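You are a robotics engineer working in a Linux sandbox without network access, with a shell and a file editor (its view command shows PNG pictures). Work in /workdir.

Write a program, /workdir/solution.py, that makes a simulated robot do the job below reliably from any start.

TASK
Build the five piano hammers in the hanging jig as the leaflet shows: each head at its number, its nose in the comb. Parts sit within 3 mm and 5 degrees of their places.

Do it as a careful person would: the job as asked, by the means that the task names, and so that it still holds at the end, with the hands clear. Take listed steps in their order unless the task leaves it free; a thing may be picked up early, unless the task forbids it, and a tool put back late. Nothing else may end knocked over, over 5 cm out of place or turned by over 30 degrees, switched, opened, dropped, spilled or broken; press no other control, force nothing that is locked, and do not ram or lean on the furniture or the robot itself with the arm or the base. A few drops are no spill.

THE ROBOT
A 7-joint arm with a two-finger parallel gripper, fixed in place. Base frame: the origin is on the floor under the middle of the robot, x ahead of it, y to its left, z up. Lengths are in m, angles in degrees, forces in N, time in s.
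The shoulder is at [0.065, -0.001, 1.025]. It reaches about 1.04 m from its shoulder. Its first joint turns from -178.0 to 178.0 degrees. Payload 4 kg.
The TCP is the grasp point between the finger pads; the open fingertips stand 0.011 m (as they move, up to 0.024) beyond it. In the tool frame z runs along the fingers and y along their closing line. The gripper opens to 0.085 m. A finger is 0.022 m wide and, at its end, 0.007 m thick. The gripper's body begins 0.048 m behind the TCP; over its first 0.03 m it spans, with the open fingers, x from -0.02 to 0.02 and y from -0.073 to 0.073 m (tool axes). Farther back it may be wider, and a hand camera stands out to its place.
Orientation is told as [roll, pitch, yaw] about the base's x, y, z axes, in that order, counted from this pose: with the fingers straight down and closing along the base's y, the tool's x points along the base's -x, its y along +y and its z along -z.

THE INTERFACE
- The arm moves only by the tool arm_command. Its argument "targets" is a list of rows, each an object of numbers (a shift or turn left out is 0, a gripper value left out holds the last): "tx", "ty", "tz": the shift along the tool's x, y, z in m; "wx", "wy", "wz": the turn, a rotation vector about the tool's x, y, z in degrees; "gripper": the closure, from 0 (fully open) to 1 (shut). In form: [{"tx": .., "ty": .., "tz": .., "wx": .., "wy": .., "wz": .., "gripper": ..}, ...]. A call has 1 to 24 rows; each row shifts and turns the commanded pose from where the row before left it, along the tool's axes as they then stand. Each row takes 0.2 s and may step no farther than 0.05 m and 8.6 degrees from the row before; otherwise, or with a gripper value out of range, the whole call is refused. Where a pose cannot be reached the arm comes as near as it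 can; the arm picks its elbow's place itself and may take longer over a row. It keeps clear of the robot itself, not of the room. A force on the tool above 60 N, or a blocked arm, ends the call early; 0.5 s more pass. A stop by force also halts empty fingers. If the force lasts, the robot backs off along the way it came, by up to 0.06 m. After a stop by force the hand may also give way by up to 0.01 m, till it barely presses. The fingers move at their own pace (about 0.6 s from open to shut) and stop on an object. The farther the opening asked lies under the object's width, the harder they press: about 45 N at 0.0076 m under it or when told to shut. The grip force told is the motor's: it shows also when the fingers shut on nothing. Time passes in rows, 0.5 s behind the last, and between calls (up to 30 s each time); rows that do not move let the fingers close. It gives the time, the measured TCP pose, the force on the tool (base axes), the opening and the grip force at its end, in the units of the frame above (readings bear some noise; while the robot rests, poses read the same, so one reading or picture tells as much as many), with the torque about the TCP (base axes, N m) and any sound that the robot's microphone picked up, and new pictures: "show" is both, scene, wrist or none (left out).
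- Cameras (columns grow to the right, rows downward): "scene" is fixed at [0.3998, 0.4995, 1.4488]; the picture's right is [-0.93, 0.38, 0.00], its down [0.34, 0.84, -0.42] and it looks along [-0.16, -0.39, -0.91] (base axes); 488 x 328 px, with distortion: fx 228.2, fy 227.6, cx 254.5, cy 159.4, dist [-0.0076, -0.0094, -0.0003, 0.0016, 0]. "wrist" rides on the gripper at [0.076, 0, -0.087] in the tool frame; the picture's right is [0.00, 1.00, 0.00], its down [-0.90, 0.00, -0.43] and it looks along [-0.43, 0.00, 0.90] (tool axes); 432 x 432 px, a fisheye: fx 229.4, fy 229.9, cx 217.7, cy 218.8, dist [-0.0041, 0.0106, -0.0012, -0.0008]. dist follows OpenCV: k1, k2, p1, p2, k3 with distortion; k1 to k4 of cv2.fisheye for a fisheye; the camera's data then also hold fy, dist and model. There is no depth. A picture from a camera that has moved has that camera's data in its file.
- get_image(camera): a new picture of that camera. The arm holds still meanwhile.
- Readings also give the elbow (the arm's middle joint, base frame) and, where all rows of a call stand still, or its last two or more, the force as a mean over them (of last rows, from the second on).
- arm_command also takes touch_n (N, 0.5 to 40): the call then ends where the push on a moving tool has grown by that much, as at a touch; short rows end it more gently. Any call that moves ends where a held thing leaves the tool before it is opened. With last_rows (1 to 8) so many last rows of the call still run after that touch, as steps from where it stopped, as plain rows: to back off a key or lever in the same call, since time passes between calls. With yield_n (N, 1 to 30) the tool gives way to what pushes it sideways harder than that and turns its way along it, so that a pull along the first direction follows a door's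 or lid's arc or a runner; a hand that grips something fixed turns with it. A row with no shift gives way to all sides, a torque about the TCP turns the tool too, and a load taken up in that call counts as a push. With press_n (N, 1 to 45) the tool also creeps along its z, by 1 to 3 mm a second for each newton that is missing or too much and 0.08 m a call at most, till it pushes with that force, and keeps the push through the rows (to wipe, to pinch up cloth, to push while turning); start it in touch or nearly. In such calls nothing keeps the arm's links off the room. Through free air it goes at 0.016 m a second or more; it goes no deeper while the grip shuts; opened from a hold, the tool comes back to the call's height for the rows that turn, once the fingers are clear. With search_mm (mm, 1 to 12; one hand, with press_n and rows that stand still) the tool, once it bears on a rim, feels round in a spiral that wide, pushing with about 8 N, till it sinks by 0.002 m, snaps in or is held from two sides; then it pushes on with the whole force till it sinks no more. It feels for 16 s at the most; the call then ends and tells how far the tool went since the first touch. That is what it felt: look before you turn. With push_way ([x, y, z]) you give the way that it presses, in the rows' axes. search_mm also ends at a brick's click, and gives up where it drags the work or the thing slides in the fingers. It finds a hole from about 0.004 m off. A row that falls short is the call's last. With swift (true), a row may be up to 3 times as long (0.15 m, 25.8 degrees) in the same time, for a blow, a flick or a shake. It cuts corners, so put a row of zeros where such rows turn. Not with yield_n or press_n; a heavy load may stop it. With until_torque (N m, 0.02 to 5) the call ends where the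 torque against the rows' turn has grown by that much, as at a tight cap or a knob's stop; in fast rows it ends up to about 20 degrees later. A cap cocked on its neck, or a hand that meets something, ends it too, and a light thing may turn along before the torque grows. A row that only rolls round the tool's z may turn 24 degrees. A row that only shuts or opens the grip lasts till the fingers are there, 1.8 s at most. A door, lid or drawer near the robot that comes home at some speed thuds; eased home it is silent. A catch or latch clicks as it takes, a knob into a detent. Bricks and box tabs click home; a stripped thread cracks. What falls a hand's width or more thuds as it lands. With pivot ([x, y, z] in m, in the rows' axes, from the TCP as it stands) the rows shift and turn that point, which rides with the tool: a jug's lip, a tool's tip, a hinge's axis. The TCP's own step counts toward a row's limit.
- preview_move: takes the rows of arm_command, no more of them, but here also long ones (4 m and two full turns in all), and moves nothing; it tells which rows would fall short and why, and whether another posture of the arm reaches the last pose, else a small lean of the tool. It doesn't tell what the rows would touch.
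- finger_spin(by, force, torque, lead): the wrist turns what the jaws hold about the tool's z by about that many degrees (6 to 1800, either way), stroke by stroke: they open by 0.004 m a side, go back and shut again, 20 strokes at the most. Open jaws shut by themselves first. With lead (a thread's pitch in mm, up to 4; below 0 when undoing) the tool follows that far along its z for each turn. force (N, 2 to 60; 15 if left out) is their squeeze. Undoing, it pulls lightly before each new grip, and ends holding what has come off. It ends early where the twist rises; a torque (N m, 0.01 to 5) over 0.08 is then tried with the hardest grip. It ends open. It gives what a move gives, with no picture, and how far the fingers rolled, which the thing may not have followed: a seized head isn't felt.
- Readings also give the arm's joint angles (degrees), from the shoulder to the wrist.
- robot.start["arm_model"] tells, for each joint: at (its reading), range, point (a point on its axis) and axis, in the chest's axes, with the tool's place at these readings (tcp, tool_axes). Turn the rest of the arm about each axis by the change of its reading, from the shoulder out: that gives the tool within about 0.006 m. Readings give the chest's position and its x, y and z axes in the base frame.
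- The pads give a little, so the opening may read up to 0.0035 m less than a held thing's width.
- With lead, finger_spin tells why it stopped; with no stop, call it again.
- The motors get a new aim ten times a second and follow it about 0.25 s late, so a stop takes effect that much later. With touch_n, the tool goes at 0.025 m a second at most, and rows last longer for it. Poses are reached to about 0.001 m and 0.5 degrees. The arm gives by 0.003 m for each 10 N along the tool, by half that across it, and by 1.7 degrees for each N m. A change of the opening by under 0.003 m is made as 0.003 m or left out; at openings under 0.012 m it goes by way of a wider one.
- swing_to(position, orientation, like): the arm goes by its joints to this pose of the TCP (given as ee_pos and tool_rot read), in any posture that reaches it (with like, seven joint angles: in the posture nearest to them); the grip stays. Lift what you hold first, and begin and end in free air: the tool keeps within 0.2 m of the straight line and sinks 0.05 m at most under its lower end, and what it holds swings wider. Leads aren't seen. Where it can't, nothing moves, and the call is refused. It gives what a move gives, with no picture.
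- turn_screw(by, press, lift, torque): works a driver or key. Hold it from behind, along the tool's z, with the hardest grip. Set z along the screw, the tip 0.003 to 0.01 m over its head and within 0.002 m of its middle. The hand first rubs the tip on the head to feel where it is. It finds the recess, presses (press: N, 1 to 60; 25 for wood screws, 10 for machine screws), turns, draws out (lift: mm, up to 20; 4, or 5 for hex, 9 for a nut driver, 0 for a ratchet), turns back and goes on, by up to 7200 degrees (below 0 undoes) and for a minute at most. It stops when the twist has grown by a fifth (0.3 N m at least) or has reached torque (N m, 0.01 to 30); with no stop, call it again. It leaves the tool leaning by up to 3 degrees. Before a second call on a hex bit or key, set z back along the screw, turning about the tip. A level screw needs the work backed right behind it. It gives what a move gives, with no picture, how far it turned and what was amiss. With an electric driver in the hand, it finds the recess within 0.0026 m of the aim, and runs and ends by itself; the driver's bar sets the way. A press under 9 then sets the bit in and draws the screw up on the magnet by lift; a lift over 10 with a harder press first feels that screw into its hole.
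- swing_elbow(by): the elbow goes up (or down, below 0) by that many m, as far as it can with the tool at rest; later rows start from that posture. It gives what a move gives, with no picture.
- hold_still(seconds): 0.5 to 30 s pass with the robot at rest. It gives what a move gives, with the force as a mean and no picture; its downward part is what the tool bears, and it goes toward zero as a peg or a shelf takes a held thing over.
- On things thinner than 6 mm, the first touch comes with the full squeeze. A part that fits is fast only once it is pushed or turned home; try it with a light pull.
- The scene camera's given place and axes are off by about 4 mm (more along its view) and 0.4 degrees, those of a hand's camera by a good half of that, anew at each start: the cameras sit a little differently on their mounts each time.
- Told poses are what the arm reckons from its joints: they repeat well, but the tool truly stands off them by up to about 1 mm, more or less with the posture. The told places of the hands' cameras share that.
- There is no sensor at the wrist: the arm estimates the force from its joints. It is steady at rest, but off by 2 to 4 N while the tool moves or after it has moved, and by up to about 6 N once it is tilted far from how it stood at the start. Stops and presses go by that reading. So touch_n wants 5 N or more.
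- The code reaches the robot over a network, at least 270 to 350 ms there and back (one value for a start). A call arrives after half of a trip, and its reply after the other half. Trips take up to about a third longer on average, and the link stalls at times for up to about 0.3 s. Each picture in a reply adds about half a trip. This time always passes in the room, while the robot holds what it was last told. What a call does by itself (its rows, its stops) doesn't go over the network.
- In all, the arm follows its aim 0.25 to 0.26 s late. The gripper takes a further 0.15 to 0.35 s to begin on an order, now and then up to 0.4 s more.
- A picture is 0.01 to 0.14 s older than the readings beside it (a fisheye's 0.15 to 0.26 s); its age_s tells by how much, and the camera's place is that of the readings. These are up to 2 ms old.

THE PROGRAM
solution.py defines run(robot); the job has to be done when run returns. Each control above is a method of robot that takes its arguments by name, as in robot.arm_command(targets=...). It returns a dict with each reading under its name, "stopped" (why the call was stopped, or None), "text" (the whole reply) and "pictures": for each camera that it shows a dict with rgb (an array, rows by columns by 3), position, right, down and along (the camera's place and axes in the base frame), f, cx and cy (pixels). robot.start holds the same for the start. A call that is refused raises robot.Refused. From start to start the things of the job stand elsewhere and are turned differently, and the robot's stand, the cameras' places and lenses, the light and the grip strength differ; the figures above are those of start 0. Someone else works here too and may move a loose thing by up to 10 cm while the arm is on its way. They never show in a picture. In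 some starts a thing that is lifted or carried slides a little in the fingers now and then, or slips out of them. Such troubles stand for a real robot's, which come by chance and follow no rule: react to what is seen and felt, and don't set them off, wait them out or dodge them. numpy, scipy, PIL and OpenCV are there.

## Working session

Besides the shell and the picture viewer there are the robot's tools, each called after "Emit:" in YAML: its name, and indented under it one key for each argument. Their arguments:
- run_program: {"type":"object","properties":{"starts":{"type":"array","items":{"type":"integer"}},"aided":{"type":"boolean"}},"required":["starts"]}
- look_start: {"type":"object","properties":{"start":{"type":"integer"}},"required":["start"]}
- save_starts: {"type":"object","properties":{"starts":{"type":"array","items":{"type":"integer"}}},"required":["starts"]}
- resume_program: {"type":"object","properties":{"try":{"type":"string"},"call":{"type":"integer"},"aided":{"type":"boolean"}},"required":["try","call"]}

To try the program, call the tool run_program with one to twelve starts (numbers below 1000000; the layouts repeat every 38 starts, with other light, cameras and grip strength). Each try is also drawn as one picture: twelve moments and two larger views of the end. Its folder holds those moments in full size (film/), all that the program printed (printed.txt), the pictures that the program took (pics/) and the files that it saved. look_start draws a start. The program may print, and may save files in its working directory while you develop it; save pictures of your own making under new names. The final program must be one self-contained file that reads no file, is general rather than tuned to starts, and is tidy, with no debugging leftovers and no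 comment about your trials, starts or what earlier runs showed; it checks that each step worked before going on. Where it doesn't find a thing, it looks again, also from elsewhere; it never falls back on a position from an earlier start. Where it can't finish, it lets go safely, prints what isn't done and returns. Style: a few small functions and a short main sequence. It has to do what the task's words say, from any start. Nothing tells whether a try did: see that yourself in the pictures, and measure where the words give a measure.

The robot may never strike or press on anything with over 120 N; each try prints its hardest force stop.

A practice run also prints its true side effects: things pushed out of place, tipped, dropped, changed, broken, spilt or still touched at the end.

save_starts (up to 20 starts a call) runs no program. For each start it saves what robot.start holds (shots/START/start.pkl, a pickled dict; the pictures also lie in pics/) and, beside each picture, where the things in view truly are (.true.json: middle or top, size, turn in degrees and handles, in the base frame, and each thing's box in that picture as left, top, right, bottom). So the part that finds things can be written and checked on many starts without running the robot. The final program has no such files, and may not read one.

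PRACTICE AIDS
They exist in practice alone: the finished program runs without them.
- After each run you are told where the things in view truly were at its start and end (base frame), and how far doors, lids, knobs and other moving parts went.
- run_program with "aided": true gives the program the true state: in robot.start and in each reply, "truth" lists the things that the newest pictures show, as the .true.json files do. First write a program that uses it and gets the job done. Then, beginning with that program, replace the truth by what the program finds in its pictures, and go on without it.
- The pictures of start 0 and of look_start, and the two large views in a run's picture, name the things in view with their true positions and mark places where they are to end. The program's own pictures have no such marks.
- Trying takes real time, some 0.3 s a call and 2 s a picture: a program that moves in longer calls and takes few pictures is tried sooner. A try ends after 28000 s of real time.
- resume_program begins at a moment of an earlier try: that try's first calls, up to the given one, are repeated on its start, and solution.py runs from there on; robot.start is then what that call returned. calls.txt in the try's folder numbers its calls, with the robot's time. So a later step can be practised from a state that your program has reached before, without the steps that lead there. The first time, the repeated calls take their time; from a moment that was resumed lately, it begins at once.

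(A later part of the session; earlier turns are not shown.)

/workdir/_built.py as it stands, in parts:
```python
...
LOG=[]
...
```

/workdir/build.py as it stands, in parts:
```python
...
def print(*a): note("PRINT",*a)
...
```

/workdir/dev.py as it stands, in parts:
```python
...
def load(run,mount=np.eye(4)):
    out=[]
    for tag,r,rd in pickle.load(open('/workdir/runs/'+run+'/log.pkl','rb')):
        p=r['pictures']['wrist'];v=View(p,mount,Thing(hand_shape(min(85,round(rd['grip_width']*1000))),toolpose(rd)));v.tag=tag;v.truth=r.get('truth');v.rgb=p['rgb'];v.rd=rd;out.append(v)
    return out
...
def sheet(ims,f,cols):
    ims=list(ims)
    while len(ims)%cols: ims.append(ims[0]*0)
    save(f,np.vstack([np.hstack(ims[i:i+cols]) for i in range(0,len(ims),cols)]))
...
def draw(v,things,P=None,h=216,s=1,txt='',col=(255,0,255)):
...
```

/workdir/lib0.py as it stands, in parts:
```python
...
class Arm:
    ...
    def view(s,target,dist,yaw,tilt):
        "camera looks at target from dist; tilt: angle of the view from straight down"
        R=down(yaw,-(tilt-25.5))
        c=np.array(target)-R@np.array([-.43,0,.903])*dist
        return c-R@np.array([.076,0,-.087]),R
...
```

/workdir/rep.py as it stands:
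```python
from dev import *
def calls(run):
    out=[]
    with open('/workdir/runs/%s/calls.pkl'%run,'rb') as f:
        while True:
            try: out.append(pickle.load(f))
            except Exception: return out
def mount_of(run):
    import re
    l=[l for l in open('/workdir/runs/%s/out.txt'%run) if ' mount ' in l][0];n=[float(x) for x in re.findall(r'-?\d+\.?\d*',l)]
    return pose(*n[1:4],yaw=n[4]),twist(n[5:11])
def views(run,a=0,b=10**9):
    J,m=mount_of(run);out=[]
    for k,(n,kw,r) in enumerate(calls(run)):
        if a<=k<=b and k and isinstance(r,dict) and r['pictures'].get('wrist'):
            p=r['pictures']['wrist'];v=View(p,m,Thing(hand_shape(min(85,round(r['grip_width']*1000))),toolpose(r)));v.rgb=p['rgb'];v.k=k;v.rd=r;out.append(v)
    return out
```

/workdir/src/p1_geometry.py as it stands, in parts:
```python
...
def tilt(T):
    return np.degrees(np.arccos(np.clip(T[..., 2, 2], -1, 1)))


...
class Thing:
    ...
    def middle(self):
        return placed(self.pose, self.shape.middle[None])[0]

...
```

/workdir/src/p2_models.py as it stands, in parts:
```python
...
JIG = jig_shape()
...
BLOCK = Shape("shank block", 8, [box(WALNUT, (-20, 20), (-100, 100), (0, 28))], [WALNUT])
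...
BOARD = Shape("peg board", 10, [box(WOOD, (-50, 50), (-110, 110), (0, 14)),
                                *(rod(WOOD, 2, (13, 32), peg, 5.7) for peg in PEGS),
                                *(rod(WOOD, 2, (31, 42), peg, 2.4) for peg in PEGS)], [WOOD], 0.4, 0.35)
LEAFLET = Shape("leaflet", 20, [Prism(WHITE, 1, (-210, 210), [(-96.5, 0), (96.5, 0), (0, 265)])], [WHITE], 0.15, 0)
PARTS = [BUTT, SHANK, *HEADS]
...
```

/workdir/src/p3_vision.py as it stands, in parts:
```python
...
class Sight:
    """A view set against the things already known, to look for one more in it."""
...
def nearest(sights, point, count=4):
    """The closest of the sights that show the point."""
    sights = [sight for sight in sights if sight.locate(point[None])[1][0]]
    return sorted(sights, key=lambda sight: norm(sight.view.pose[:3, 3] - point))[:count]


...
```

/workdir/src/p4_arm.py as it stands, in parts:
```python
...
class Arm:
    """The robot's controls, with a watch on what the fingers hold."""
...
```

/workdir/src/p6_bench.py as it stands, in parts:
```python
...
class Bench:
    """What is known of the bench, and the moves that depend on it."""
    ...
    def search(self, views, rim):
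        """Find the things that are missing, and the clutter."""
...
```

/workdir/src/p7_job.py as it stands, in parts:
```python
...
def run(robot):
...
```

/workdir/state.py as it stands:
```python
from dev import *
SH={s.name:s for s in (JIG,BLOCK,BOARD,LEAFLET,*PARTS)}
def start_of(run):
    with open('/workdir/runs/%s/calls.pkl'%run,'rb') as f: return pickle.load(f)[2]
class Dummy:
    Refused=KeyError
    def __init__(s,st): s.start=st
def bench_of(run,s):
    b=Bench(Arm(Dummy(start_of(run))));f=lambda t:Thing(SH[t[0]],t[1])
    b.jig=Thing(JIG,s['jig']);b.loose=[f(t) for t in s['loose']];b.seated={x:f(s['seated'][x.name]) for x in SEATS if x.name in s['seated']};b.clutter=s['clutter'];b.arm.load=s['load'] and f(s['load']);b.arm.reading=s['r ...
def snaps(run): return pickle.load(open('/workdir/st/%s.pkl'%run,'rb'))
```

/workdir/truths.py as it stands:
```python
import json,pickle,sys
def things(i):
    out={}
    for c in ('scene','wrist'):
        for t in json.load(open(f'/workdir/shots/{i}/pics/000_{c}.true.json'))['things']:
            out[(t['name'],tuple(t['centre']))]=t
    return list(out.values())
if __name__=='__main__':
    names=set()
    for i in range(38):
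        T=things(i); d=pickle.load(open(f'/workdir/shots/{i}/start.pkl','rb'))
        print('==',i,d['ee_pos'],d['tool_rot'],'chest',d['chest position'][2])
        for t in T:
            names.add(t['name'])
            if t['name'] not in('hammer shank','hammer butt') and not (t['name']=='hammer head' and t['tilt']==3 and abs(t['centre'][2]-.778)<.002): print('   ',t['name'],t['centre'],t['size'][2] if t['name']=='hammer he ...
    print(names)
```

Emit:
run_program:
  starts: [38,39,40,41,42,43,44,45,46,47,48,49]
  aided: true

```text
start 38: the program ran to its end; ended at 101 s after 32 calls; force stops 0; side effects: none; picture: runs/015_start38/film.png
truly, at the start (base frame, m): hammer butt middle [0.345, 0.183, 0.758], turned -6.0 degrees; hammer shank middle [0.394, 0.343, 0.803], turned -77.0 degrees; hammer head middle [0.51, 0.062, 0.774], turned -147.0 degrees; hammer butt middle [0.317, 0.291, 0.758], turned -108.0 degrees; hammer shank middle [0.433, 0.352, 0.803], turned -77.0 degrees; hammer head middle [0.368, -0.114, 0.759], turned 118.0 degrees; hammer butt middle [0.302, 0.434, 0.758], turned -126.0 degrees; hammer shank middle [0.472, 0.36, 0.803], turned -77.0 degrees; hammer head middle [0.561, -0.078, 0.778], turned -168.0 degrees; hammer butt middle [0.507, 0.458, 0.758], turned 141.0 degrees; hammer shank middle [0.511, 0.369, 0.803], turned -77.0 degrees; hammer head middle [0.432, -0.105, 0.778], turned -168.0 degrees; hammer butt middle [0.383, 0.211, 0.758], turned 0.0 degrees; hammer shank middle [0.55, 0.378, 0.803], turned -77.0 degrees; hammer head middle [0.475, -0.096, 0.778], turned -168.0 degrees
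truly, at the end (base frame, m): hammer butt middle [0.345, 0.183, 0.758], turned -6.0 degrees; hammer shank middle [0.394, 0.343, 0.803], turned -77.0 degrees; hammer head middle [0.51, 0.062, 0.774], turned -147.0 degrees; hammer butt middle [0.317, 0.291, 0.758], turned -108.0 degrees; hammer shank middle [0.433, 0.352, 0.803], turned -77.0 degrees; hammer head middle [0.368, -0.114, 0.759], turned 118.0 degrees; hammer butt middle [0.302, 0.434, 0.758], turned -126.0 degrees; hammer shank middle [0.472, 0.36, 0.803], turned -77.0 degrees; hammer head middle [0.561, -0.078, 0.778], turned -168.0 degrees; hammer butt middle [0.507, 0.458, 0.758], turned 141.0 degrees; hammer shank middle [0.511, 0.369, 0.803], turned -77.0 degrees; hammer head middle [0.432, -0.105, 0.778], turned -168.0 degrees; hammer butt middle [0.383, 0.211, 0.758], turned 0.0 degrees; hammer shank middle [0.55, 0.378, 0.803], turned -77.0 degrees; hammer head middle [0.475, -0.096, 0.778], turned -168.0 degrees; peg board middle [0.474, -0.095, 0.761], turned -78.0 degrees

start 39: the program ran to its end; ended at 81 s after 29 calls; force stops 0; side effects: none; picture: runs/015_start39/film.png
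truly, at the start (base frame, m): hammer butt middle [0.261, 0.339, 0.758], turned 115.0 degrees; hammer shank middle [0.404, 0.379, 0.803], turned -99.0 degrees; hammer head middle [0.454, 0.014, 0.756], turned 102.0 degrees; hammer butt middle [0.468, 0.453, 0.758], turned -130.0 degrees; hammer shank middle [0.444, 0.373, 0.803], turned -99.0 degrees; hammer head middle [0.3, -0.15, 0.754], turned 161.0 degrees; hammer butt middle [0.233, 0.423, 0.758], turned 163.0 degrees; hammer shank middle [0.483, 0.366, 0.803], turned -99.0 degrees; hammer head middle [0.549, -0.099, 0.778], turned 176.0 degrees; hammer butt middle [0.331, 0.302, 0.758], turned 147.0 degrees; hammer shank middle [0.523, 0.36, 0.803], turned -99.0 degrees; hammer head middle [0.418, -0.09, 0.778], turned 176.0 degrees; hammer butt middle [0.578, 0.251, 0.758], turned 3.0 degrees; hammer shank middle [0.562, 0.353, 0.803], turned -99.0 degrees; hammer head middle [0.462, -0.093, 0.778], turned 176.0 degrees
truly, at the end (base frame, m): hammer butt middle [0.261, 0.339, 0.758], turned 115.0 degrees; hammer shank middle [0.404, 0.379, 0.803], turned -99.0 degrees; hammer head middle [0.454, 0.014, 0.756], turned 102.0 degrees; hammer butt middle [0.468, 0.453, 0.758], turned -130.0 degrees; hammer shank middle [0.444, 0.373, 0.803], turned -99.0 degrees; hammer head middle [0.3, -0.15, 0.754], turned 161.0 degrees; hammer butt middle [0.233, 0.423, 0.758], turned 163.0 degrees; hammer shank middle [0.483, 0.366, 0.803], turned -99.0 degrees; hammer head middle [0.549, -0.099, 0.778], turned 176.0 degrees; hammer butt middle [0.331, 0.302, 0.758], turned 147.0 degrees; hammer shank middle [0.523, 0.36, 0.803], turned -99.0 degrees; hammer head middle [0.418, -0.09, 0.778], turned 176.0 degrees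; hammer butt middle [0.578, 0.251, 0.758], turned 3.0 degrees; hammer shank middle [0.562, 0.353, 0.803], turned -99.0 degrees; hammer head middle [0.462, -0.093, 0.778], turned 176.0 degrees; peg board middle [0.462, -0.091, 0.761], turned -94.0 degrees

start 40: the program ran to its end; ended at 83 s after 30 calls; force stops 0; side effects: none; picture: runs/015_start40/film.png
truly, at the start (base frame, m): hammer butt middle [0.283, 0.238, 0.758], turned -52.0 degrees; hammer shank middle [0.357, 0.425, 0.803], turned -65.0 degrees; hammer head middle [0.465, -0.04, 0.778], turned 168.0 degrees; hammer butt middle [0.594, 0.477, 0.758], turned 52.0 degrees; hammer shank middle [0.393, 0.442, 0.803], turned -65.0 degrees; hammer head middle [0.247, -0.038, 0.754], turned 33.0 degrees; hammer butt middle [0.418, 0.355, 0.758], turned 46.0 degrees; hammer shank middle [0.43, 0.459, 0.803], turned -65.0 degrees; hammer head middle [0.508, -0.049, 0.778], turned 168.0 degrees; hammer butt middle [0.348, 0.113, 0.758], turned 78.0 degrees; hammer shank middle [0.466, 0.475, 0.803], turned -65.0 degrees; hammer head middle [0.379, -0.022, 0.778], turned 168.0 degrees; hammer butt middle [0.272, 0.501, 0.758], turned 67.0 degrees; hammer shank middle [0.502, 0.492, 0.803], turned -65.0 degrees; hammer head middle [0.422, -0.031, 0.778], turned 168.0 degrees
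truly, at the end (base frame, m): hammer butt middle [0.283, 0.238, 0.758], turned -52.0 degrees; hammer shank middle [0.357, 0.425, 0.803], turned -65.0 degrees; hammer head middle [0.465, -0.04, 0.778], turned 168.0 degrees; hammer butt middle [0.594, 0.477, 0.758], turned 52.0 degrees; hammer shank middle [0.393, 0.442, 0.803], turned -65.0 degrees; hammer head middle [0.247, -0.038, 0.754], turned 33.0 degrees; hammer butt middle [0.418, 0.355, 0.758], turned 46.0 degrees; hammer shank middle [0.43, 0.459, 0.803], turned -65.0 degrees; hammer head middle [0.508, -0.049, 0.778], turned 168.0 degrees; hammer butt middle [0.348, 0.113, 0.758], turned 78.0 degrees; hammer shank middle [0.466, 0.475, 0.803], turned -65.0 degrees; hammer head middle [0.379, -0.022, 0.778], turned 168.0 degrees; hammer butt middle [0.272, 0.501, 0.758], turned 67.0 degrees; hammer shank middle [0.502, 0.492, 0.803], turned -65.0 degrees; hammer head middle [0.422, -0.031, 0.778], turned 168.0 degrees; peg board middle [0.422, -0.029, 0.761], turned -102.0 degrees

start 41: the program ran to its end; ended at 77 s after 29 calls; force stops 0; side effects: none; picture: runs/015_start41/film.png
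truly, at the start (base frame, m): hammer butt middle [0.242, 0.416, 0.758], turned -131.0 degrees; hammer shank middle [0.36, 0.368, 0.803], turned -86.0 degrees; hammer head middle [0.589, -0.085, 0.756], turned 144.0 degrees; hammer butt middle [0.269, 0.288, 0.758], turned -62.0 degrees; hammer shank middle [0.4, 0.371, 0.803], turned -86.0 degrees; hammer head middle [0.31, 0.067, 0.754], turned -86.0 degrees; hammer butt middle [0.464, 0.31, 0.758], turned 98.0 degrees; hammer shank middle [0.44, 0.374, 0.803], turned -86.0 degrees; hammer head middle [0.576, -0.013, 0.778], turned -144.0 degrees; hammer butt middle [0.579, 0.187, 0.758], turned -54.0 degrees; hammer shank middle [0.48, 0.377, 0.803], turned -86.0 degrees; hammer head middle [0.469, -0.09, 0.778], turned -144.0 degrees; hammer butt middle [0.589, 0.307, 0.758], turned -60.0 degrees; hammer shank middle [0.52, 0.379, 0.803], turned -86.0 degrees; hammer head middle [0.505, -0.064, 0.778], turned -144.0 degrees; shank block middle [0.44, 0.374, 0.754], turned -86.0 degrees
truly, at the end (base frame, m): hammer butt middle [0.242, 0.416, 0.758], turned -131.0 degrees; hammer shank middle [0.36, 0.368, 0.803], turned -86.0 degrees; hammer head middle [0.589, -0.085, 0.756], turned 144.0 degrees; hammer butt middle [0.269, 0.288, 0.758], turned -62.0 degrees; hammer shank middle [0.4, 0.371, 0.803], turned -86.0 degrees; hammer head middle [0.31, 0.067, 0.754], turned -86.0 degrees; hammer butt middle [0.464, 0.31, 0.758], turned 98.0 degrees; hammer shank middle [0.44, 0.374, 0.803], turned -86.0 degrees; hammer head middle [0.576, -0.013, 0.778], turned -144.0 degrees; hammer butt middle [0.579, 0.187, 0.758], turned -54.0 degrees; hammer shank middle [0.48, 0.377, 0.803], turned -86.0 degrees;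 hammer head middle [0.469, -0.09, 0.778], turned -144.0 degrees; hammer butt middle [0.589, 0.307, 0.758], turned -60.0 degrees; hammer head middle [0.505, -0.064, 0.778], turned -144.0 degrees; peg board middle [0.504, -0.063, 0.761], turned -54.0 degrees; soft pedal middle [0.391, -0.224, 0.748], turned -90.0 degrees

start 42: the program ran to its end; ended at 97 s after 30 calls; force stops 0; side effects: none; picture: runs/015_start42/film.png
truly, at the start (base frame, m): hammer butt middle [0.318, 0.115, 0.758], turned 69.0 degrees; hammer shank middle [0.428, 0.323, 0.803], turned -107.0 degrees; hammer head middle [0.464, -0.209, 0.756], turned -65.0 degrees; hammer butt middle [0.299, 0.348, 0.758], turned 17.0 degrees; hammer shank middle [0.466, 0.311, 0.803], turned -107.0 degrees; hammer head middle [0.33, -0.217, 0.754], turned -29.0 degrees; hammer butt middle [0.364, 0.193, 0.758], turned 99.0 degrees; hammer shank middle [0.504, 0.299, 0.803], turned -107.0 degrees; hammer head middle [0.508, -0.11, 0.778], turned 176.0 degrees; hammer butt middle [0.366, 0.303, 0.758], turned 5.0 degrees; hammer shank middle [0.542, 0.288, 0.803], turned -107.0 degrees; hammer head middle [0.376, -0.099, 0.778], turned 176.0 degrees; hammer butt middle [0.593, 0.193, 0.758], turned -88.0 degrees; hammer shank middle [0.581, 0.276, 0.803], turned -107.0 degrees; hammer head middle [0.42, -0.103, 0.778], turned 175.0 degrees
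truly, at the end (base frame, m): hammer butt middle [0.318, 0.115, 0.758], turned 69.0 degrees; hammer shank middle [0.428, 0.323, 0.803], turned -107.0 degrees; hammer head middle [0.464, -0.209, 0.756], turned -65.0 degrees; hammer butt middle [0.299, 0.348, 0.758], turned 17.0 degrees; hammer shank middle [0.466, 0.311, 0.803], turned -107.0 degrees; hammer head middle [0.33, -0.217, 0.754], turned -29.0 degrees; hammer butt middle [0.364, 0.193, 0.758], turned 99.0 degrees; hammer shank middle [0.504, 0.299, 0.803], turned -107.0 degrees; hammer head middle [0.508, -0.11, 0.778], turned 176.0 degrees; hammer butt middle [0.366, 0.303, 0.758], turned 5.0 degrees; hammer shank middle [0.542, 0.288, 0.803], turned -107.0 degrees; hammer head middle [0.376, -0.099, 0.778], turned 176.0 degrees; hammer butt middle [0.593, 0.193, 0.758], turned -88.0 degrees; hammer shank middle [0.581, 0.276, 0.803], turned -107.0 degrees; hammer head middle [0.42, -0.103, 0.778], turned 175.0 degrees; peg board middle [0.42, -0.101, 0.761], turned -94.0 degrees

start 43: the program ran to its end; ended at 94 s after 29 calls; force stops 0; side effects: none; picture: runs/015_start43/film.png
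truly, at the start (base frame, m): hammer butt middle [0.235, 0.157, 0.758], turned -178.0 degrees; hammer shank middle [0.3, 0.284, 0.803], turned -83.0 degrees; hammer head middle [0.495, -0.091, 0.756], turned 71.0 degrees; hammer butt middle [0.422, 0.35, 0.758], turned 90.0 degrees; hammer shank middle [0.34, 0.289, 0.803], turned -83.0 degrees; hammer head middle [0.279, -0.159, 0.755], turned -12.0 degrees; hammer butt middle [0.38, 0.216, 0.758], turned -39.0 degrees; hammer shank middle [0.379, 0.294, 0.803], turned -83.0 degrees; hammer head middle [0.489, -0.218, 0.778], turned 168.0 degrees; hammer butt middle [0.532, 0.242, 0.758], turned 11.0 degrees; hammer shank middle [0.419, 0.298, 0.803], turned -83.0 degrees; hammer head middle [0.36, -0.19, 0.778], turned 168.0 degrees; hammer butt middle [0.584, 0.119, 0.758], turned 156.0 degrees; hammer shank middle [0.459, 0.303, 0.803], turned -83.0 degrees; hammer head middle [0.403, -0.199, 0.778], turned 168.0 degrees; shank block middle [0.379, 0.294, 0.754], turned -83.0 degrees
truly, at the end (base frame, m): hammer butt middle [0.235, 0.157, 0.758], turned -178.0 degrees; hammer shank middle [0.3, 0.284, 0.803], turned -83.0 degrees; hammer head middle [0.495, -0.091, 0.756], turned 71.0 degrees; hammer butt middle [0.422, 0.35, 0.758], turned 90.0 degrees; hammer shank middle [0.34, 0.289, 0.803], turned -83.0 degrees; hammer head middle [0.279, -0.159, 0.755], turned -12.0 degrees; hammer butt middle [0.38, 0.216, 0.758], turned -39.0 degrees; hammer shank middle [0.379, 0.294, 0.803], turned -83.0 degrees; hammer head middle [0.489, -0.218, 0.778], turned 168.0 degrees; hammer butt middle [0.532, 0.242, 0.758], turned 11.0 degrees; hammer shank middle [0.419, 0.298, 0.803], turned -83.0 degrees; hammer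 head middle [0.36, -0.19, 0.778], turned 168.0 degrees; hammer butt middle [0.584, 0.119, 0.758], turned 156.0 degrees; hammer shank middle [0.459, 0.303, 0.803], turned -83.0 degrees; hammer head middle [0.403, -0.199, 0.778], turned 168.0 degrees; peg board middle [0.403, -0.197, 0.761], turned -102.0 degrees

start 44: the program ran to its end; ended at 80 s after 30 calls; force stops 0; side effects: none; picture: runs/015_start44/film.png
truly, at the start (base frame, m): hammer butt middle [0.312, 0.231, 0.758], turned -140.0 degrees; hammer shank middle [0.439, 0.413, 0.803], turned -79.0 degrees; hammer head middle [0.432, 0.068, 0.756], turned -100.0 degrees; hammer butt middle [0.382, 0.36, 0.758], turned -96.0 degrees; hammer shank middle [0.478, 0.421, 0.803], turned -79.0 degrees; hammer head middle [0.269, -0.068, 0.754], turned -175.0 degrees; hammer butt middle [0.337, 0.484, 0.758], turned -134.0 degrees; hammer shank middle [0.517, 0.429, 0.803], turned -79.0 degrees; hammer head middle [0.543, -0.046, 0.778], turned -176.0 degrees; hammer butt middle [0.594, 0.329, 0.758], turned -99.0 degrees; hammer shank middle [0.556, 0.437, 0.803], turned -79.0 degrees; hammer head middle [0.411, -0.055, 0.778], turned -176.0 degrees; hammer butt middle [0.331, 0.362, 0.758], turned -3.0 degrees; hammer shank middle [0.596, 0.444, 0.803], turned -79.0 degrees; hammer head middle [0.455, -0.052, 0.778], turned -176.0 degrees; peg board middle [0.455, -0.05, 0.761], turned -86.0 degrees
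truly, at the end (base frame, m): hammer butt middle [0.312, 0.231, 0.758], turned -140.0 degrees; hammer shank middle [0.439, 0.413, 0.803], turned -79.0 degrees; hammer head middle [0.432, 0.068, 0.756], turned -100.0 degrees; hammer butt middle [0.382, 0.36, 0.758], turned -96.0 degrees; hammer shank middle [0.478, 0.421, 0.803], turned -79.0 degrees; hammer head middle [0.269, -0.068, 0.754], turned -175.0 degrees; hammer butt middle [0.337, 0.484, 0.758], turned -134.0 degrees; hammer shank middle [0.517, 0.429, 0.803], turned -79.0 degrees; hammer head middle [0.543, -0.046, 0.778], turned -176.0 degrees; hammer butt middle [0.594, 0.329, 0.758], turned -99.0 degrees; hammer shank middle [0.556, 0.437, 0.803], turned -79.0 degrees; hammer head middle [0.411, -0.055, 0.778], turned -176.0 degrees; hammer butt middle [0.331, 0.362, 0.758], turned -3.0 degrees; hammer shank middle [0.596, 0.444, 0.803], turned -79.0 degrees; hammer head middle [0.455, -0.052, 0.778], turned -176.0 degrees; peg board middle [0.455, -0.05, 0.761], turned -86.0 degrees

start 45: the program ran to its end; ended at 116 s after 36 calls; force stops 0; side effects: none; picture: runs/015_start45/film.png
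truly, at the start (base frame, m): hammer butt middle [0.363, 0.094, 0.758], turned 161.0 degrees; hammer shank middle [0.355, 0.366, 0.803], turned -95.0 degrees; hammer head middle [0.551, -0.038, 0.778], turned -171.0 degrees; hammer butt middle [0.642, 0.3, 0.758], turned -72.0 degrees; hammer shank middle [0.395, 0.363, 0.803], turned -95.0 degrees; hammer head middle [0.368, -0.125, 0.754], turned -113.0 degrees; hammer butt middle [0.378, 0.193, 0.758], turned -179.0 degrees; hammer shank middle [0.435, 0.359, 0.803], turned -95.0 degrees; hammer head middle [0.595, -0.031, 0.778], turned -171.0 degrees; hammer butt middle [0.428, 0.513, 0.758], turned 166.0 degrees; hammer shank middle [0.475, 0.356, 0.803], turned -95.0 degrees; hammer head middle [0.464, -0.052, 0.778], turned -171.0 degrees; hammer butt middle [0.551, 0.43, 0.758], turned -171.0 degrees; hammer shank middle [0.515, 0.352, 0.803], turned -95.0 degrees; hammer head middle [0.508, -0.045, 0.778], turned -171.0 degrees; peg board middle [0.507, -0.044, 0.761], turned -81.0 degrees
truly, at the end (base frame, m): hammer butt middle [0.363, 0.094, 0.758], turned 161.0 degrees; hammer shank middle [0.355, 0.366, 0.803], turned -95.0 degrees; hammer head middle [0.551, -0.038, 0.778], turned -171.0 degrees; hammer butt middle [0.642, 0.3, 0.758], turned -72.0 degrees; hammer shank middle [0.395, 0.363, 0.803], turned -95.0 degrees; hammer head middle [0.368, -0.125, 0.754], turned -113.0 degrees; hammer butt middle [0.378, 0.193, 0.758], turned -179.0 degrees; hammer shank middle [0.435, 0.359, 0.803], turned -95.0 degrees; hammer head middle [0.595, -0.031, 0.778], turned -171.0 degrees; hammer butt middle [0.428, 0.513, 0.758], turned 166.0 degrees; hammer shank middle [0.475, 0.356, 0.803], turned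 -95.0 degrees; hammer head middle [0.464, -0.052, 0.778], turned -171.0 degrees; hammer butt middle [0.551, 0.43, 0.758], turned -171.0 degrees; hammer shank middle [0.515, 0.352, 0.803], turned -95.0 degrees; hammer head middle [0.508, -0.045, 0.778], turned -171.0 degrees; peg board middle [0.507, -0.044, 0.761], turned -81.0 degrees

start 46: the program ran to its end; ended at 113 s after 32 calls; force stops 0; side effects: none; picture: runs/015_start46/film.png
truly, at the start (base frame, m): hammer butt middle [0.34, -0.59, 0.758], turned 180.0 degrees; hammer shank middle [0.308, -0.298, 0.803], turned 175.0 degrees; hammer head middle [-0.127, -0.391, 0.77], turned -85.0 degrees; hammer butt middle [0.214, -0.275, 0.758], turned 56.0 degrees; hammer shank middle [0.305, -0.338, 0.803], turned 175.0 degrees; hammer head middle [0.015, -0.291, 0.754], turned -108.0 degrees; hammer butt middle [0.324, -0.52, 0.758], turned -64.0 degrees; hammer shank middle [0.301, -0.378, 0.803], turned 175.0 degrees; hammer head middle [-0.154, -0.419, 0.778], turned 85.0 degrees; hammer butt middle [0.309, -0.204, 0.758], turned -118.0 degrees; hammer shank middle [0.297, -0.417, 0.803], turned 175.0 degrees; hammer head middle [-0.143, -0.287, 0.778], turned 85.0 degrees; hammer butt middle [0.392, -0.403, 0.758], turned -119.0 degrees; hammer shank middle [0.294, -0.457, 0.803], turned 175.0 degrees; hammer head middle [-0.146, -0.331, 0.778], turned 85.0 degrees; treble key block middle [0.577, -0.362, 0.784], turned -180.0 degrees
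truly, at the end (base frame, m): hammer butt middle [0.34, -0.59, 0.758], turned 180.0 degrees; hammer shank middle [0.308, -0.298, 0.803], turned 175.0 degrees; hammer head middle [-0.127, -0.391, 0.77], turned -85.0 degrees; hammer butt middle [0.214, -0.275, 0.758], turned 56.0 degrees; hammer shank middle [0.305, -0.338, 0.803], turned 175.0 degrees; hammer head middle [0.015, -0.291, 0.754], turned -108.0 degrees; hammer butt middle [0.324, -0.52, 0.758], turned -64.0 degrees; hammer shank middle [0.301, -0.378, 0.803], turned 175.0 degrees; hammer head middle [-0.154, -0.419, 0.778], turned 85.0 degrees; hammer butt middle [0.309, -0.204, 0.758], turned -118.0 degrees; hammer shank middle [0.297, -0.417, 0.803], turned 175.0 degrees; hammer head middle [-0.143, -0.287, 0.778], turned 85.0 degrees; hammer butt middle [0.392, -0.403, 0.758], turned -119.0 degrees; hammer shank middle [0.294, -0.457, 0.803], turned 175.0 degrees; hammer head middle [-0.146, -0.331, 0.778], turned 85.0 degrees; peg board middle [-0.145, -0.331, 0.761], turned 175.0 degrees

start 47: the program ran to its end; ended at 99 s after 30 calls; force stops 0; side effects: none; picture: runs/015_start47/film.png
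truly, at the start (base frame, m): hammer butt middle [0.33, 0.223, 0.758], turned -169.0 degrees; hammer shank middle [0.24, 0.391, 0.803], turned -48.0 degrees; hammer head middle [0.587, 0.205, 0.754], turned 136.0 degrees; hammer butt middle [0.445, 0.073, 0.758], turned -107.0 degrees; hammer shank middle [0.27, 0.418, 0.803], turned -48.0 degrees; hammer head middle [0.625, -0.034, 0.754], turned 36.0 degrees; hammer butt middle [0.606, 0.36, 0.758], turned 1.0 degrees; hammer shank middle [0.3, 0.444, 0.803], turned -48.0 degrees; hammer head middle [0.737, 0.18, 0.778], turned -132.0 degrees; hammer butt middle [0.364, 0.261, 0.758], turned 43.0 degrees; hammer shank middle [0.33, 0.471, 0.803], turned -48.0 degrees; hammer head middle [0.648, 0.082, 0.778], turned -132.0 degrees; hammer butt middle [0.5, 0.581, 0.758], turned -32.0 degrees; hammer shank middle [0.36, 0.498, 0.803], turned -48.0 degrees; hammer head middle [0.678, 0.115, 0.778], turned -132.0 degrees; peg board middle [0.677, 0.116, 0.761], turned -42.0 degrees
truly, at the end (base frame, m): hammer butt middle [0.33, 0.223, 0.758], turned -169.0 degrees; hammer shank middle [0.24, 0.391, 0.803], turned -48.0 degrees; hammer head middle [0.587, 0.205, 0.754], turned 136.0 degrees; hammer butt middle [0.445, 0.073, 0.758], turned -107.0 degrees; hammer shank middle [0.27, 0.418, 0.803], turned -48.0 degrees; hammer head middle [0.625, -0.034, 0.754], turned 36.0 degrees; hammer butt middle [0.606, 0.36, 0.758], turned 1.0 degrees; hammer shank middle [0.3, 0.444, 0.803], turned -48.0 degrees; hammer head middle [0.737, 0.18, 0.778], turned -132.0 degrees; hammer butt middle [0.364, 0.261, 0.758], turned 43.0 degrees; hammer shank middle [0.33, 0.471, 0.803], turned -48.0 degrees; hammer head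 middle [0.648, 0.082, 0.778], turned -132.0 degrees; hammer butt middle [0.5, 0.581, 0.758], turned -32.0 degrees; hammer shank middle [0.36, 0.498, 0.803], turned -48.0 degrees; hammer head middle [0.678, 0.115, 0.778], turned -132.0 degrees; peg board middle [0.677, 0.116, 0.761], turned -42.0 degrees

start 48: the program ran to its end; ended at 96 s after 30 calls; force stops 0; side effects: none; picture: runs/015_start48/film.png
truly, at the start (base frame, m): hammer butt middle [0.304, 0.121, 0.758], turned -4.0 degrees; hammer shank middle [0.413, 0.292, 0.803], turned -116.0 degrees; hammer head middle [0.617, -0.235, 0.778], turned -173.0 degrees; hammer butt middle [0.302, 0.225, 0.758], turned 153.0 degrees; hammer shank middle [0.449, 0.275, 0.803], turned -116.0 degrees; hammer head middle [0.336, -0.086, 0.754], turned 148.0 degrees; hammer butt middle [0.698, 0.177, 0.758], turned 112.0 degrees; hammer shank middle [0.484, 0.257, 0.803], turned -116.0 degrees; hammer head middle [0.661, -0.229, 0.778], turned -173.0 degrees; hammer butt middle [0.6, 0.139, 0.758], turned -72.0 degrees; hammer shank middle [0.52, 0.239, 0.803], turned -116.0 degrees; hammer head middle [0.53, -0.247, 0.778], turned -173.0 degrees; hammer butt middle [0.675, 0.099, 0.758], turned 176.0 degrees; hammer shank middle [0.556, 0.221, 0.803], turned -116.0 degrees; hammer head middle [0.574, -0.241, 0.778], turned -173.0 degrees; shank block middle [0.484, 0.257, 0.754], turned -116.0 degrees
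truly, at the end (base frame, m): hammer butt middle [0.304, 0.121, 0.758], turned -4.0 degrees; hammer head middle [0.617, -0.235, 0.778], turned -173.0 degrees; hammer butt middle [0.302, 0.225, 0.758], turned 153.0 degrees; hammer shank middle [0.449, 0.275, 0.803], turned -116.0 degrees; hammer head middle [0.336, -0.086, 0.754], turned 148.0 degrees; hammer butt middle [0.698, 0.177, 0.758], turned 112.0 degrees; hammer shank middle [0.484, 0.257, 0.803], turned -116.0 degrees; hammer head middle [0.661, -0.229, 0.778], turned -173.0 degrees; hammer butt middle [0.6, 0.139, 0.758], turned -72.0 degrees; hammer shank middle [0.52, 0.239, 0.803], turned -116.0 degrees; hammer head middle [0.53, -0.247, 0.778], turned -173.0 degrees; hammer butt middle [0.675, 0.099, 0.758], turned 176.0 degrees; hammer head middle [0.574, -0.241, 0.778], turned -173.0 degrees; peg board middle [0.574, -0.239, 0.761], turned -83.0 degrees; soft pedal middle [0.441, -0.374, 0.748], turned -90.0 degrees; shank block middle [0.484, 0.257, 0.754], turned -116.0 degrees

start 49: the program ran to its end; ended at 78 s after 29 calls; force stops 0; side effects: none; picture: runs/015_start49/film.png
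truly, at the start (base frame, m): hammer butt middle [0.244, 0.155, 0.758], turned -149.0 degrees; hammer shank middle [0.368, 0.405, 0.803], turned -112.0 degrees; hammer head middle [0.438, 0.029, 0.753], turned 91.0 degrees; hammer butt middle [0.339, 0.209, 0.758], turned -83.0 degrees; hammer shank middle [0.405, 0.39, 0.803], turned -112.0 degrees; hammer head middle [0.281, 0.059, 0.754], turned -24.0 degrees; hammer butt middle [0.586, 0.384, 0.758], turned 73.0 degrees; hammer shank middle [0.442, 0.376, 0.803], turned -112.0 degrees; hammer head middle [0.566, -0.102, 0.778], turned -176.0 degrees; hammer butt middle [0.583, 0.28, 0.758], turned 58.0 degrees; hammer shank middle [0.479, 0.361, 0.803], turned -112.0 degrees; hammer head middle [0.434, -0.112, 0.778], turned -176.0 degrees; hammer butt middle [0.592, 0.434, 0.758], turned 136.0 degrees; hammer shank middle [0.516, 0.346, 0.803], turned -112.0 degrees; hammer head middle [0.478, -0.109, 0.778], turned -176.0 degrees
truly, at the end (base frame, m): hammer butt middle [0.244, 0.155, 0.758], turned -149.0 degrees; hammer shank middle [0.368, 0.405, 0.803], turned -112.0 degrees; hammer head middle [0.438, 0.029, 0.753], turned 91.0 degrees; hammer butt middle [0.339, 0.209, 0.758], turned -83.0 degrees; hammer shank middle [0.405, 0.39, 0.803], turned -112.0 degrees; hammer head middle [0.281, 0.059, 0.754], turned -24.0 degrees; hammer butt middle [0.586, 0.384, 0.758], turned 73.0 degrees; hammer shank middle [0.442, 0.376, 0.803], turned -112.0 degrees; hammer head middle [0.566, -0.102, 0.778], turned -176.0 degrees; hammer butt middle [0.583, 0.28, 0.758], turned 58.0 degrees; hammer shank middle [0.479, 0.361, 0.803], turned -112.0 degrees; hammer head middle [0.434, -0.112, 0.778], turned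 -176.0 degrees; hammer butt middle [0.592, 0.434, 0.758], turned 136.0 degrees; hammer shank middle [0.516, 0.346, 0.803], turned -112.0 degrees; hammer head middle [0.478, -0.109, 0.778], turned -176.0 degrees; peg board middle [0.478, -0.107, 0.761], turned -86.0 degrees
```

```bash
cd /workdir; grep -h "END\| mount\|Trace\|Error" runs/015_*/out.txt | cut -c1-130; cat > tf.py <<'E'
"""tf.py runs: first-survey recognition against the truth; saves the benches in bn/"""
from rep import *
from state import Dummy,start_of,SH
import truths,re
from multiprocessing import Pool
os.makedirs('bn',exist_ok=True)
def survey_of(run):
    k=int(re.match(r'\[(\d+)',[l for l in open('runs/%s/out.txt'%run) if ' mount ' in l][0])[1])
    return views(run,0,k)[-11:]
def bench0(run):
    b=Bench(Arm(Dummy(start_of(run))));J,b.arm.mount=mount_of(run);b.jig=Thing(JIG,J);return b
def compare(things,T):
    out=[];left=[t for t in things if t.shape in PARTS];worst=0
    for t in T:
        if not t['name'].startswith('hammer'): continue
        c=np.multiply(t['centre'],1000);kind=t['name'].split()[1]
        m=min((p for p in left if p.shape.name.startswith(kind)),key=lambda p:norm(p.middle-c),default=None)
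        if m is None or norm(m.middle-c)>12: out.append('MISSED %s %s tilt %d'%(kind,c,t['tilt']));continue
        left.remove(m);e=norm(m.middle-c);dt=abs(tilt(m.pose)-t['tilt'])
        if kind=='shank': dt=min(dt,abs(180-tilt(m.pose)-t['tilt']))
        if e>3.5 or dt>6: out.append('OFF %s %s by %s tilt %.0f/%d'%(m.shape.name,c,(m.middle-c).round(1),tilt(m.pose),t['tilt']))
    return out+['EXTRA %s %s'%(p.shape.name,p.middle.round()) for p in left]+['NO '+s.name for s in(BLOCK,BOARD,LEAFLET) if not any(t.shape is s for t in things)]
def save_bench(run,b): pickle.dump(([(t.shape.name,t.pose) for t in b.loose],b.clutter),open('bn/%s.pkl'%run,'wb'))
def load_bench(run):
    b=bench0(run);L,b.clutter=pickle.load(open('bn/%s.pkl'%run,'rb'));b.loose=[Thing(SH[n],T) for n,T in L];return b
def one(run):
    LOG.clear();t0=time.process_time();V=survey_of(run);b=bench0(run);b.search(V,0);save_bench(run,b)
    open('v/%s.txt'%run,'w').write('\n'.join(LOG)+'\n');n=int(run.split('start')[1])%38
    print(run,n,'%.0fs'%(time.process_time()-t0),'fits',sum('  fit' in l for l in LOG),*compare(b.loose,truths.things(n)),sep=' | ',flush=True)
def runs(args): return [os.path.basename(f) for a in args for f in sorted(glob.glob('runs/'+a))]
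if __name__=='__main__': Pool(2).map(one,runs(sys.argv[1:]),1)
E
export OMP_NUM_THREADS=1 OPENBLAS_NUM_THREADS=1; python -c "import dev"; time python tf.py '015*' '013*'
```

```text
[32] jig [479.4 169.8 740. ] 0.1 mount [-0.64  0.47 -5.08 -0.05  0.03 -0.03] support 0.81
[32] END cpu 7
[29] jig [429.3 169.7 740. ] -0.0 mount [ 1.85  2.46 -1.96 -0.17  0.1  -0.12] support 0.80
[29] END cpu 6
[30] jig [428.9 219.5 740. ] 0.0 mount [-0.15  0.81 -2.9  -0.31 -0.   -0.15] support 0.73
[30] END cpu 7
[29] jig [430.8 170.  740. ] 0.0 mount [ 2.72  0.59  4.45 -0.08  0.11 -0.02] support 0.78
[29] END cpu 6
[30] jig [430.7 120.2 740. ] 0.0 mount [ 1.08  0.31  3.96 -0.14  0.12  0.26] support 0.81
[30] END cpu 6
[29] jig [430.1  69.4 740. ] 0.0 mount [ 0.38 -0.75 -8.13 -0.17  0.16  0.07] support 0.81
[29] END cpu 6
[30] jig [429.6 220.2 740. ] 0.1 mount [ 0.49 -1.04  1.94 -0.18 -0.14  0.01] support 0.80
[30] END cpu 6
[36] jig [480.7 171.  740. ] 0.1 mount [ 0.18  2.16 -1.68 -0.06  0.1   0.15] support 0.77
[36] END cpu 9
[32] jig [ 119.6 -379.7  740. ] -90.0 mount [ 0.63 -1.81 -5.71 -0.09  0.07  0.27] support 0.81
[32] END cpu 6
[30] jig [466.9 282.1 740. ] 45.0 mount [ 0.76 -0.    2.78 -0.04  0.23  0.01] support 0.79
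[30] END cpu 6
[30] jig [479.4  20.  740. ] 0.0 mount [-0.44 -0.08 -2.09  0.05  0.05  0.08] support 0.79
[30] END cpu 6
[29] jig [429.8 170.5 740. ] 0.0 mount [-0.29  1.91  3.14 -0.36  0.1  -0.18] support 0.80
[29] END cpu 6
015_start38 | 0 | 14s | fits | 23 | NO leaflet
015_start39 | 1 | 14s | fits | 18
015_start41 | 3 | 12s | fits | 18
015_start40 | 2 | 13s | fits | 18
015_start42 | 4 | 14s | fits | 18
015_start43 | 5 | 13s | fits | 18
015_start44 | 6 | 12s | fits | 18
015_start45 | 7 | 15s | fits | 18
015_start46 | 8 | 13s | fits | 18
015_start47 | 9 | 23s | fits | 28
015_start48 | 10 | 15s | fits | 18
015_start49 | 11 | 12s | fits | 19
013_start11 | 11 | 14s | fits | 18
013_start0 | 0 | 32s | fits | 35 | MISSED head [ 432. -105.  778.] tilt 3
013_start14 | 14 | 14s | fits | 18
013_start19 | 19 | 12s | fits | 18 | EXTRA shank [ 309. -523.  804.]
013_start2 | 2 | 15s | fits | 18
013_start3 | 3 | 15s | fits | 18
013_start30 | 30 | 15s | fits | 18 | OFF head 22 [258. -36. 752.] by [-4.4 -1.7  2.1] tilt 12/24
013_start37 | 37 | 13s | fits | 18
013_start4 | 4 | 13s | fits | 18
013_start5 | 5 | 13s | fits | 18
013_start6 | 6 | 14s | fits | 18
013_start9 | 9 | 26s | fits | 33 | MISSED head [625. -34. 754.] tilt 11
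real	3m26.370s
user	6m5.982s
sys	0m2.657s
```

```bash
cd /workdir; grep leaflet v/01[35]_start*.txt | grep fit | cut -c1-100; grep -n "head" v/013_start0.txt | head -12; grep "head 22" v/013_start9.txt; grep "head 22" v/015_start47.txt;  grep "head 22" v/013_start30.txt; cat v/01[35]_start*.txt | grep "fit" | awk '{n=$2; if(n=="head")n="head"; for(i=1;i<=NF;i++) if($i=="edges") e=$(i+1); k=n" "substr(e,1,3); c[k]++} END{for(k in c) print k,c[k]}' | sort
```

```text
v/013_start0.txt:   fit leaflet [830. 190. 873.] tilt 0 colour 0.55 edges 0.53 views 11
v/013_start11.txt:   fit leaflet [732. 107. 873.] tilt 0 colour 0.69 edges 0.48 views 11
v/013_start14.txt:   fit leaflet [  95. -741.  873.] tilt 0 colour 0.75 edges 0.54 views 11
v/013_start19.txt:   fit leaflet [  35. -739.  873.] tilt 0 colour 0.75 edges 0.61 views 11
v/013_start2.txt:   fit leaflet [722. 145. 873.] tilt 0 colour 0.42 edges 0.58 views 11
v/013_start3.txt:   fit leaflet [775. 223. 873.] tilt 0 colour 0.72 edges 0.50 views 11
v/013_start30.txt:   fit leaflet [803. 293. 873.] tilt 0 colour 0.72 edges 0.54 views 11
v/013_start37.txt:   fit leaflet [  62. -750.  873.] tilt 0 colour 0.73 edges 0.60 views 11
v/013_start4.txt:   fit leaflet [754. 197. 873.] tilt 0 colour 0.67 edges 0.56 views 11
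v/013_start5.txt:   fit leaflet [761.  79. 873.] tilt 0 colour 0.43 edges 0.56 views 11
v/013_start6.txt:   fit leaflet [786. 162. 873.] tilt 0 colour 0.62 edges 0.50 views 11
v/013_start9.txt:   fit leaflet [766. 472. 873.] tilt 0 colour 0.64 edges 0.50 views 11
v/015_start38.txt:   fit leaflet [828. 191. 873.] tilt 0 colour 0.09 edges 0.59 views 11
v/015_start39.txt:   fit leaflet [739.  59. 873.] tilt 0 colour 0.75 edges 0.51 views 11
v/015_start40.txt:   fit leaflet [721. 144. 873.] tilt 0 colour 0.75 edges 0.56 views 11
v/015_start41.txt:   fit leaflet [776. 223. 873.] tilt 0 colour 0.71 edges 0.47 views 11
v/015_start42.txt:   fit leaflet [757. 197. 873.] tilt 0 colour 0.43 edges 0.52 views 11
v/015_start43.txt:   fit leaflet [762.  79. 873.] tilt 0 colour 0.72 edges 0.56 views 11
v/015_start44.txt:   fit leaflet [784. 163. 873.] tilt 0 colour 0.60 edges 0.56 views 11
v/015_start45.txt:   fit leaflet [828. 174. 873.] tilt 0 colour 0.73 edges 0.53 views 11
v/015_start46.txt:   fit leaflet [  88. -689.  873.] tilt 0 colour 0.54 edges 0.60 views 11
v/015_start47.txt:   fit leaflet [767. 472. 873.] tilt 0 colour 0.76 edges 0.56 views 11
v/015_start48.txt:   fit leaflet [851.  20. 873.] tilt 0 colour 0.73 edges 0.61 views 11
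v/015_start49.txt:   fit leaflet [733. 109. 873.] tilt 0 colour 0.68 edges 0.48 views 11
17:   fit head 22 [ 380. -117.  776.] tilt 5 colour -0.03 edges 0.32 views 6
18:   fit head 1 [518.  63. 756.] tilt 15 colour 0.50 edges 0.49 views 2
19:   fit head 1 [510.  62. 774.] tilt 8 colour 0.57 edges 0.76 views 4
20:  found head 1 [  29. -108.   34.] tilt 8
21:   fit head 22 [ 368. -115.  760.] tilt 88 colour 0.39 edges 0.86 views 4
22:  found head 22 [-113. -284.   20.] tilt 88
23:   fit head 44 [561. -78. 779.] tilt 3 colour 0.41 edges 0.84 views 4
24:  found head 44 [  81. -248.   39.] tilt 3
25:   fit head 66 [ 368. -216.  750.] tilt 5 colour 0.21 edges 0.50 views 4
26:   fit head 66 [ 361. -213.  750.] tilt 5 colour 0.24 edges 0.48 views 4
27:   fit head 66 [ 525. -225.  750.] tilt 5 colour 0.17 edges 0.54 views 4
28:   fit head 66 [ 362. -215.  750.] tilt 5 colour 0.18 edges 0.52 views 4
   fit head 22 [233. 533. 754.] tilt 12 colour 0.22 edges 0.32 views 4
   fit head 22 [198. 565. 754.] tilt 168 colour 0.31 edges 0.37 views 4
   fit head 22 [232. 532. 754.] tilt 12 colour 0.20 edges 0.31 views 4
   fit head 22 [233. 533. 754.] tilt 12 colour 0.22 edges 0.32 views 4
   fit head 22 [232. 532. 754.] tilt 12 colour 0.20 edges 0.32 views 4
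   fit head 22 [233. 534. 754.] tilt 12 colour 0.22 edges 0.31 views 4
   fit head 22 [200. 565. 754.] tilt 168 colour 0.31 edges 0.42 views 4
   fit head 22 [195. 550. 766.] tilt 76 colour 0.28 edges 0.36 views 4
   fit head 22 [211. 578. 755.] tilt 75 colour 0.26 edges 0.36 views 4
   fit head 22 [221. 521. 754.] tilt 12 colour 0.24 edges 0.33 views 4
   fit head 22 [260. 560. 754.] tilt 12 colour 0.21 edges 0.31 views 4
   fit head 22 [190. 490. 754.] tilt 12 colour 0.20 edges 0.32 views 4
   fit head 22 [160. 527. 754.] tilt 168 colour 0.32 edges 0.38 views 4
   fit head 22 [270. 569. 754.] tilt 12 colour 0.23 edges 0.32 views 4
   fit head 22 [162. 507. 776.] tilt 78 colour 0.26 edges 0.41 views 4
   fit head 22 [304. 604. 754.] tilt 12 colour 0.25 edges 0.28 views 4
   fit head 22 [237. 537. 754.] tilt 12 colour 0.24 edges 0.29 views 4
   fit head 22 [234. 533. 754.] tilt 12 colour 0.23 edges 0.31 views 4
   fit head 22 [192. 559. 754.] tilt 168 colour 0.32 edges 0.39 views 4
   fit head 22 [197. 565. 754.] tilt 168 colour 0.33 edges 0.41 views 4
   fit head 22 [233. 533. 754.] tilt 12 colour 0.23 edges 0.33 views 4
   fit head 22 [147. 518. 754.] tilt 168 colour 0.30 edges 0.45 views 4
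   fit head 22 [238. 538. 754.] tilt 12 colour 0.24 edges 0.30 views 4
   fit head 22 [179. 557. 745.] tilt 90 colour 0.28 edges 0.40 views 4
   fit head 22 [195. 495. 754.] tilt 12 colour 0.21 edges 0.32 views 4
   fit head 22 [231. 600. 754.] tilt 168 colour 0.35 edges 0.40 views 4
   fit head 22 [626. -36. 754.] tilt 12 colour 0.79 edges 0.88 views 4
  found head 22 [-112. -338.   14.] tilt 12
   fit head 22 [254. -38. 754.] tilt 12 colour 0.68 edges 0.66 views 4
  found head 22 [-227. -257.   14.] tilt 12
butt 0.3 2
butt 0.4 1
butt 0.5 1
butt 0.6 1
butt 0.7 29
butt 0.8 82
butt 0.9 8
head 0.2 2
head 0.3 20
head 0.4 14
head 0.5 9
head 0.6 3
head 0.7 28
head 0.8 84
head 0.9 4
leaflet 0.4 3
leaflet 0.5 17
leaflet 0.6 4
peg 0.4 1
peg 0.5 1
peg 0.6 18
peg 0.7 4
shank 0.6 1
shank 0.7 77
shank 0.8 44
shank 0.9 22
```

```bash
cd /workdir; export OMP_NUM_THREADS=1 OPENBLAS_NUM_THREADS=1; python - <<'E'
from tf import *
ims=[]
for run,P in (('013_start9',(625,-34,754)),('013_start30',(262,-34,750)),('013_start0',(432,-105,778))):
    V=survey_of(run);b=load_bench(run);S=[Sight(v,[]) for v in V];P=np.array(P,float)
    N=nearest(S,P,5)
    for s in N+[N[0]]*(5-len(N)): ims.append(draw(s.view,[t for t in b.loose if norm(t.middle-P)<20],P,40,4,run[4:]+' %d'%s.view.k))
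sheet(ims,'a.png',5)
E
```

```text
Traceback (most recent call last):
  File "<stdin>", line 6, in <module>
  File "/workdir/dev.py", line 28, in draw
    E=vis_edges(v,t)
  File "/workdir/dev.py", line 21, in vis_edges
    ok&=t.shape.entry(c,unit(P-c))>norm(P-c,axis=1)-.05
        ~~~~~~~~~~~~~^^^^^^^^^^^^^
  File "/workdir/_built.py", line 164, in entry
    return np.min([prism.entry(eye, rays) for prism in self.prisms], 0)
                   ~~~~~~~~~~~^^^^^^^^^^^
  File "/workdir/_built.py", line 104, in entry
    sides = self.offsets - self.normals @ eye[:3, 3] + 1e-9
                                          ~~~^^^^^^^
IndexError: too many indices for array: array is 1-dimensional, but 2 were indexed
```

```bash
cd /workdir; export OMP_NUM_THREADS=1 OPENBLAS_NUM_THREADS=1; sed -i 's/t.shape.entry(c,unit/t.shape.entry(pose(*c),unit/' dev.py; python - <<'E'
from tf import *
ims=[]
for run,P in (('013_start9',(625,-34,754)),('013_start30',(262,-34,750)),('013_start0',(432,-105,778)),('013_start9',(232,533,750))):
    V=survey_of(run);b=load_bench(run);S=[Sight(v,[]) for v in V];P=np.array(P,float)
    N=nearest(S,P,5)
    for s in N+[N[0]]*(5-len(N)): ims.append(draw(s.view,[t for t in b.loose if norm(t.middle-P)<20],P,40,4,run[4:]+' %d'%s.view.k))
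sheet(ims,'a.png',5)
E
sed -n 8,18p v/013_start0.txt; grep "peg" v/01[35]_start*.txt | grep fit | awk '{print $1,$NF-0,$(NF-4),$(NF-2)}' | column -c 200
```

```text
  found shank [ 71. 207.  64.] tilt 0
   fit shank [512. 368. 804.] tilt 0 colour 0.37 edges 0.72 views 6
  found shank [ 32. 199.  64.] tilt 0
   fit shank [473. 360. 803.] tilt 0 colour 0.26 edges 0.80 views 6
  found shank [ -7. 190.  63.] tilt 0
   fit shank [434. 351. 804.] tilt 0 colour 0.29 edges 0.81 views 6
  found shank [-46. 181.  64.] tilt 0
   fit shank [395. 342. 804.] tilt 0 colour 0.44 edges 0.80 views 6
  found shank [-86. 173.  64.] tilt 0
   fit head 22 [ 380. -117.  776.] tilt 5 colour -0.03 edges 0.32 views 6
   fit head 1 [518.  63. 756.] tilt 15 colour 0.50 edges 0.49 views 2bash: column: command not found
```

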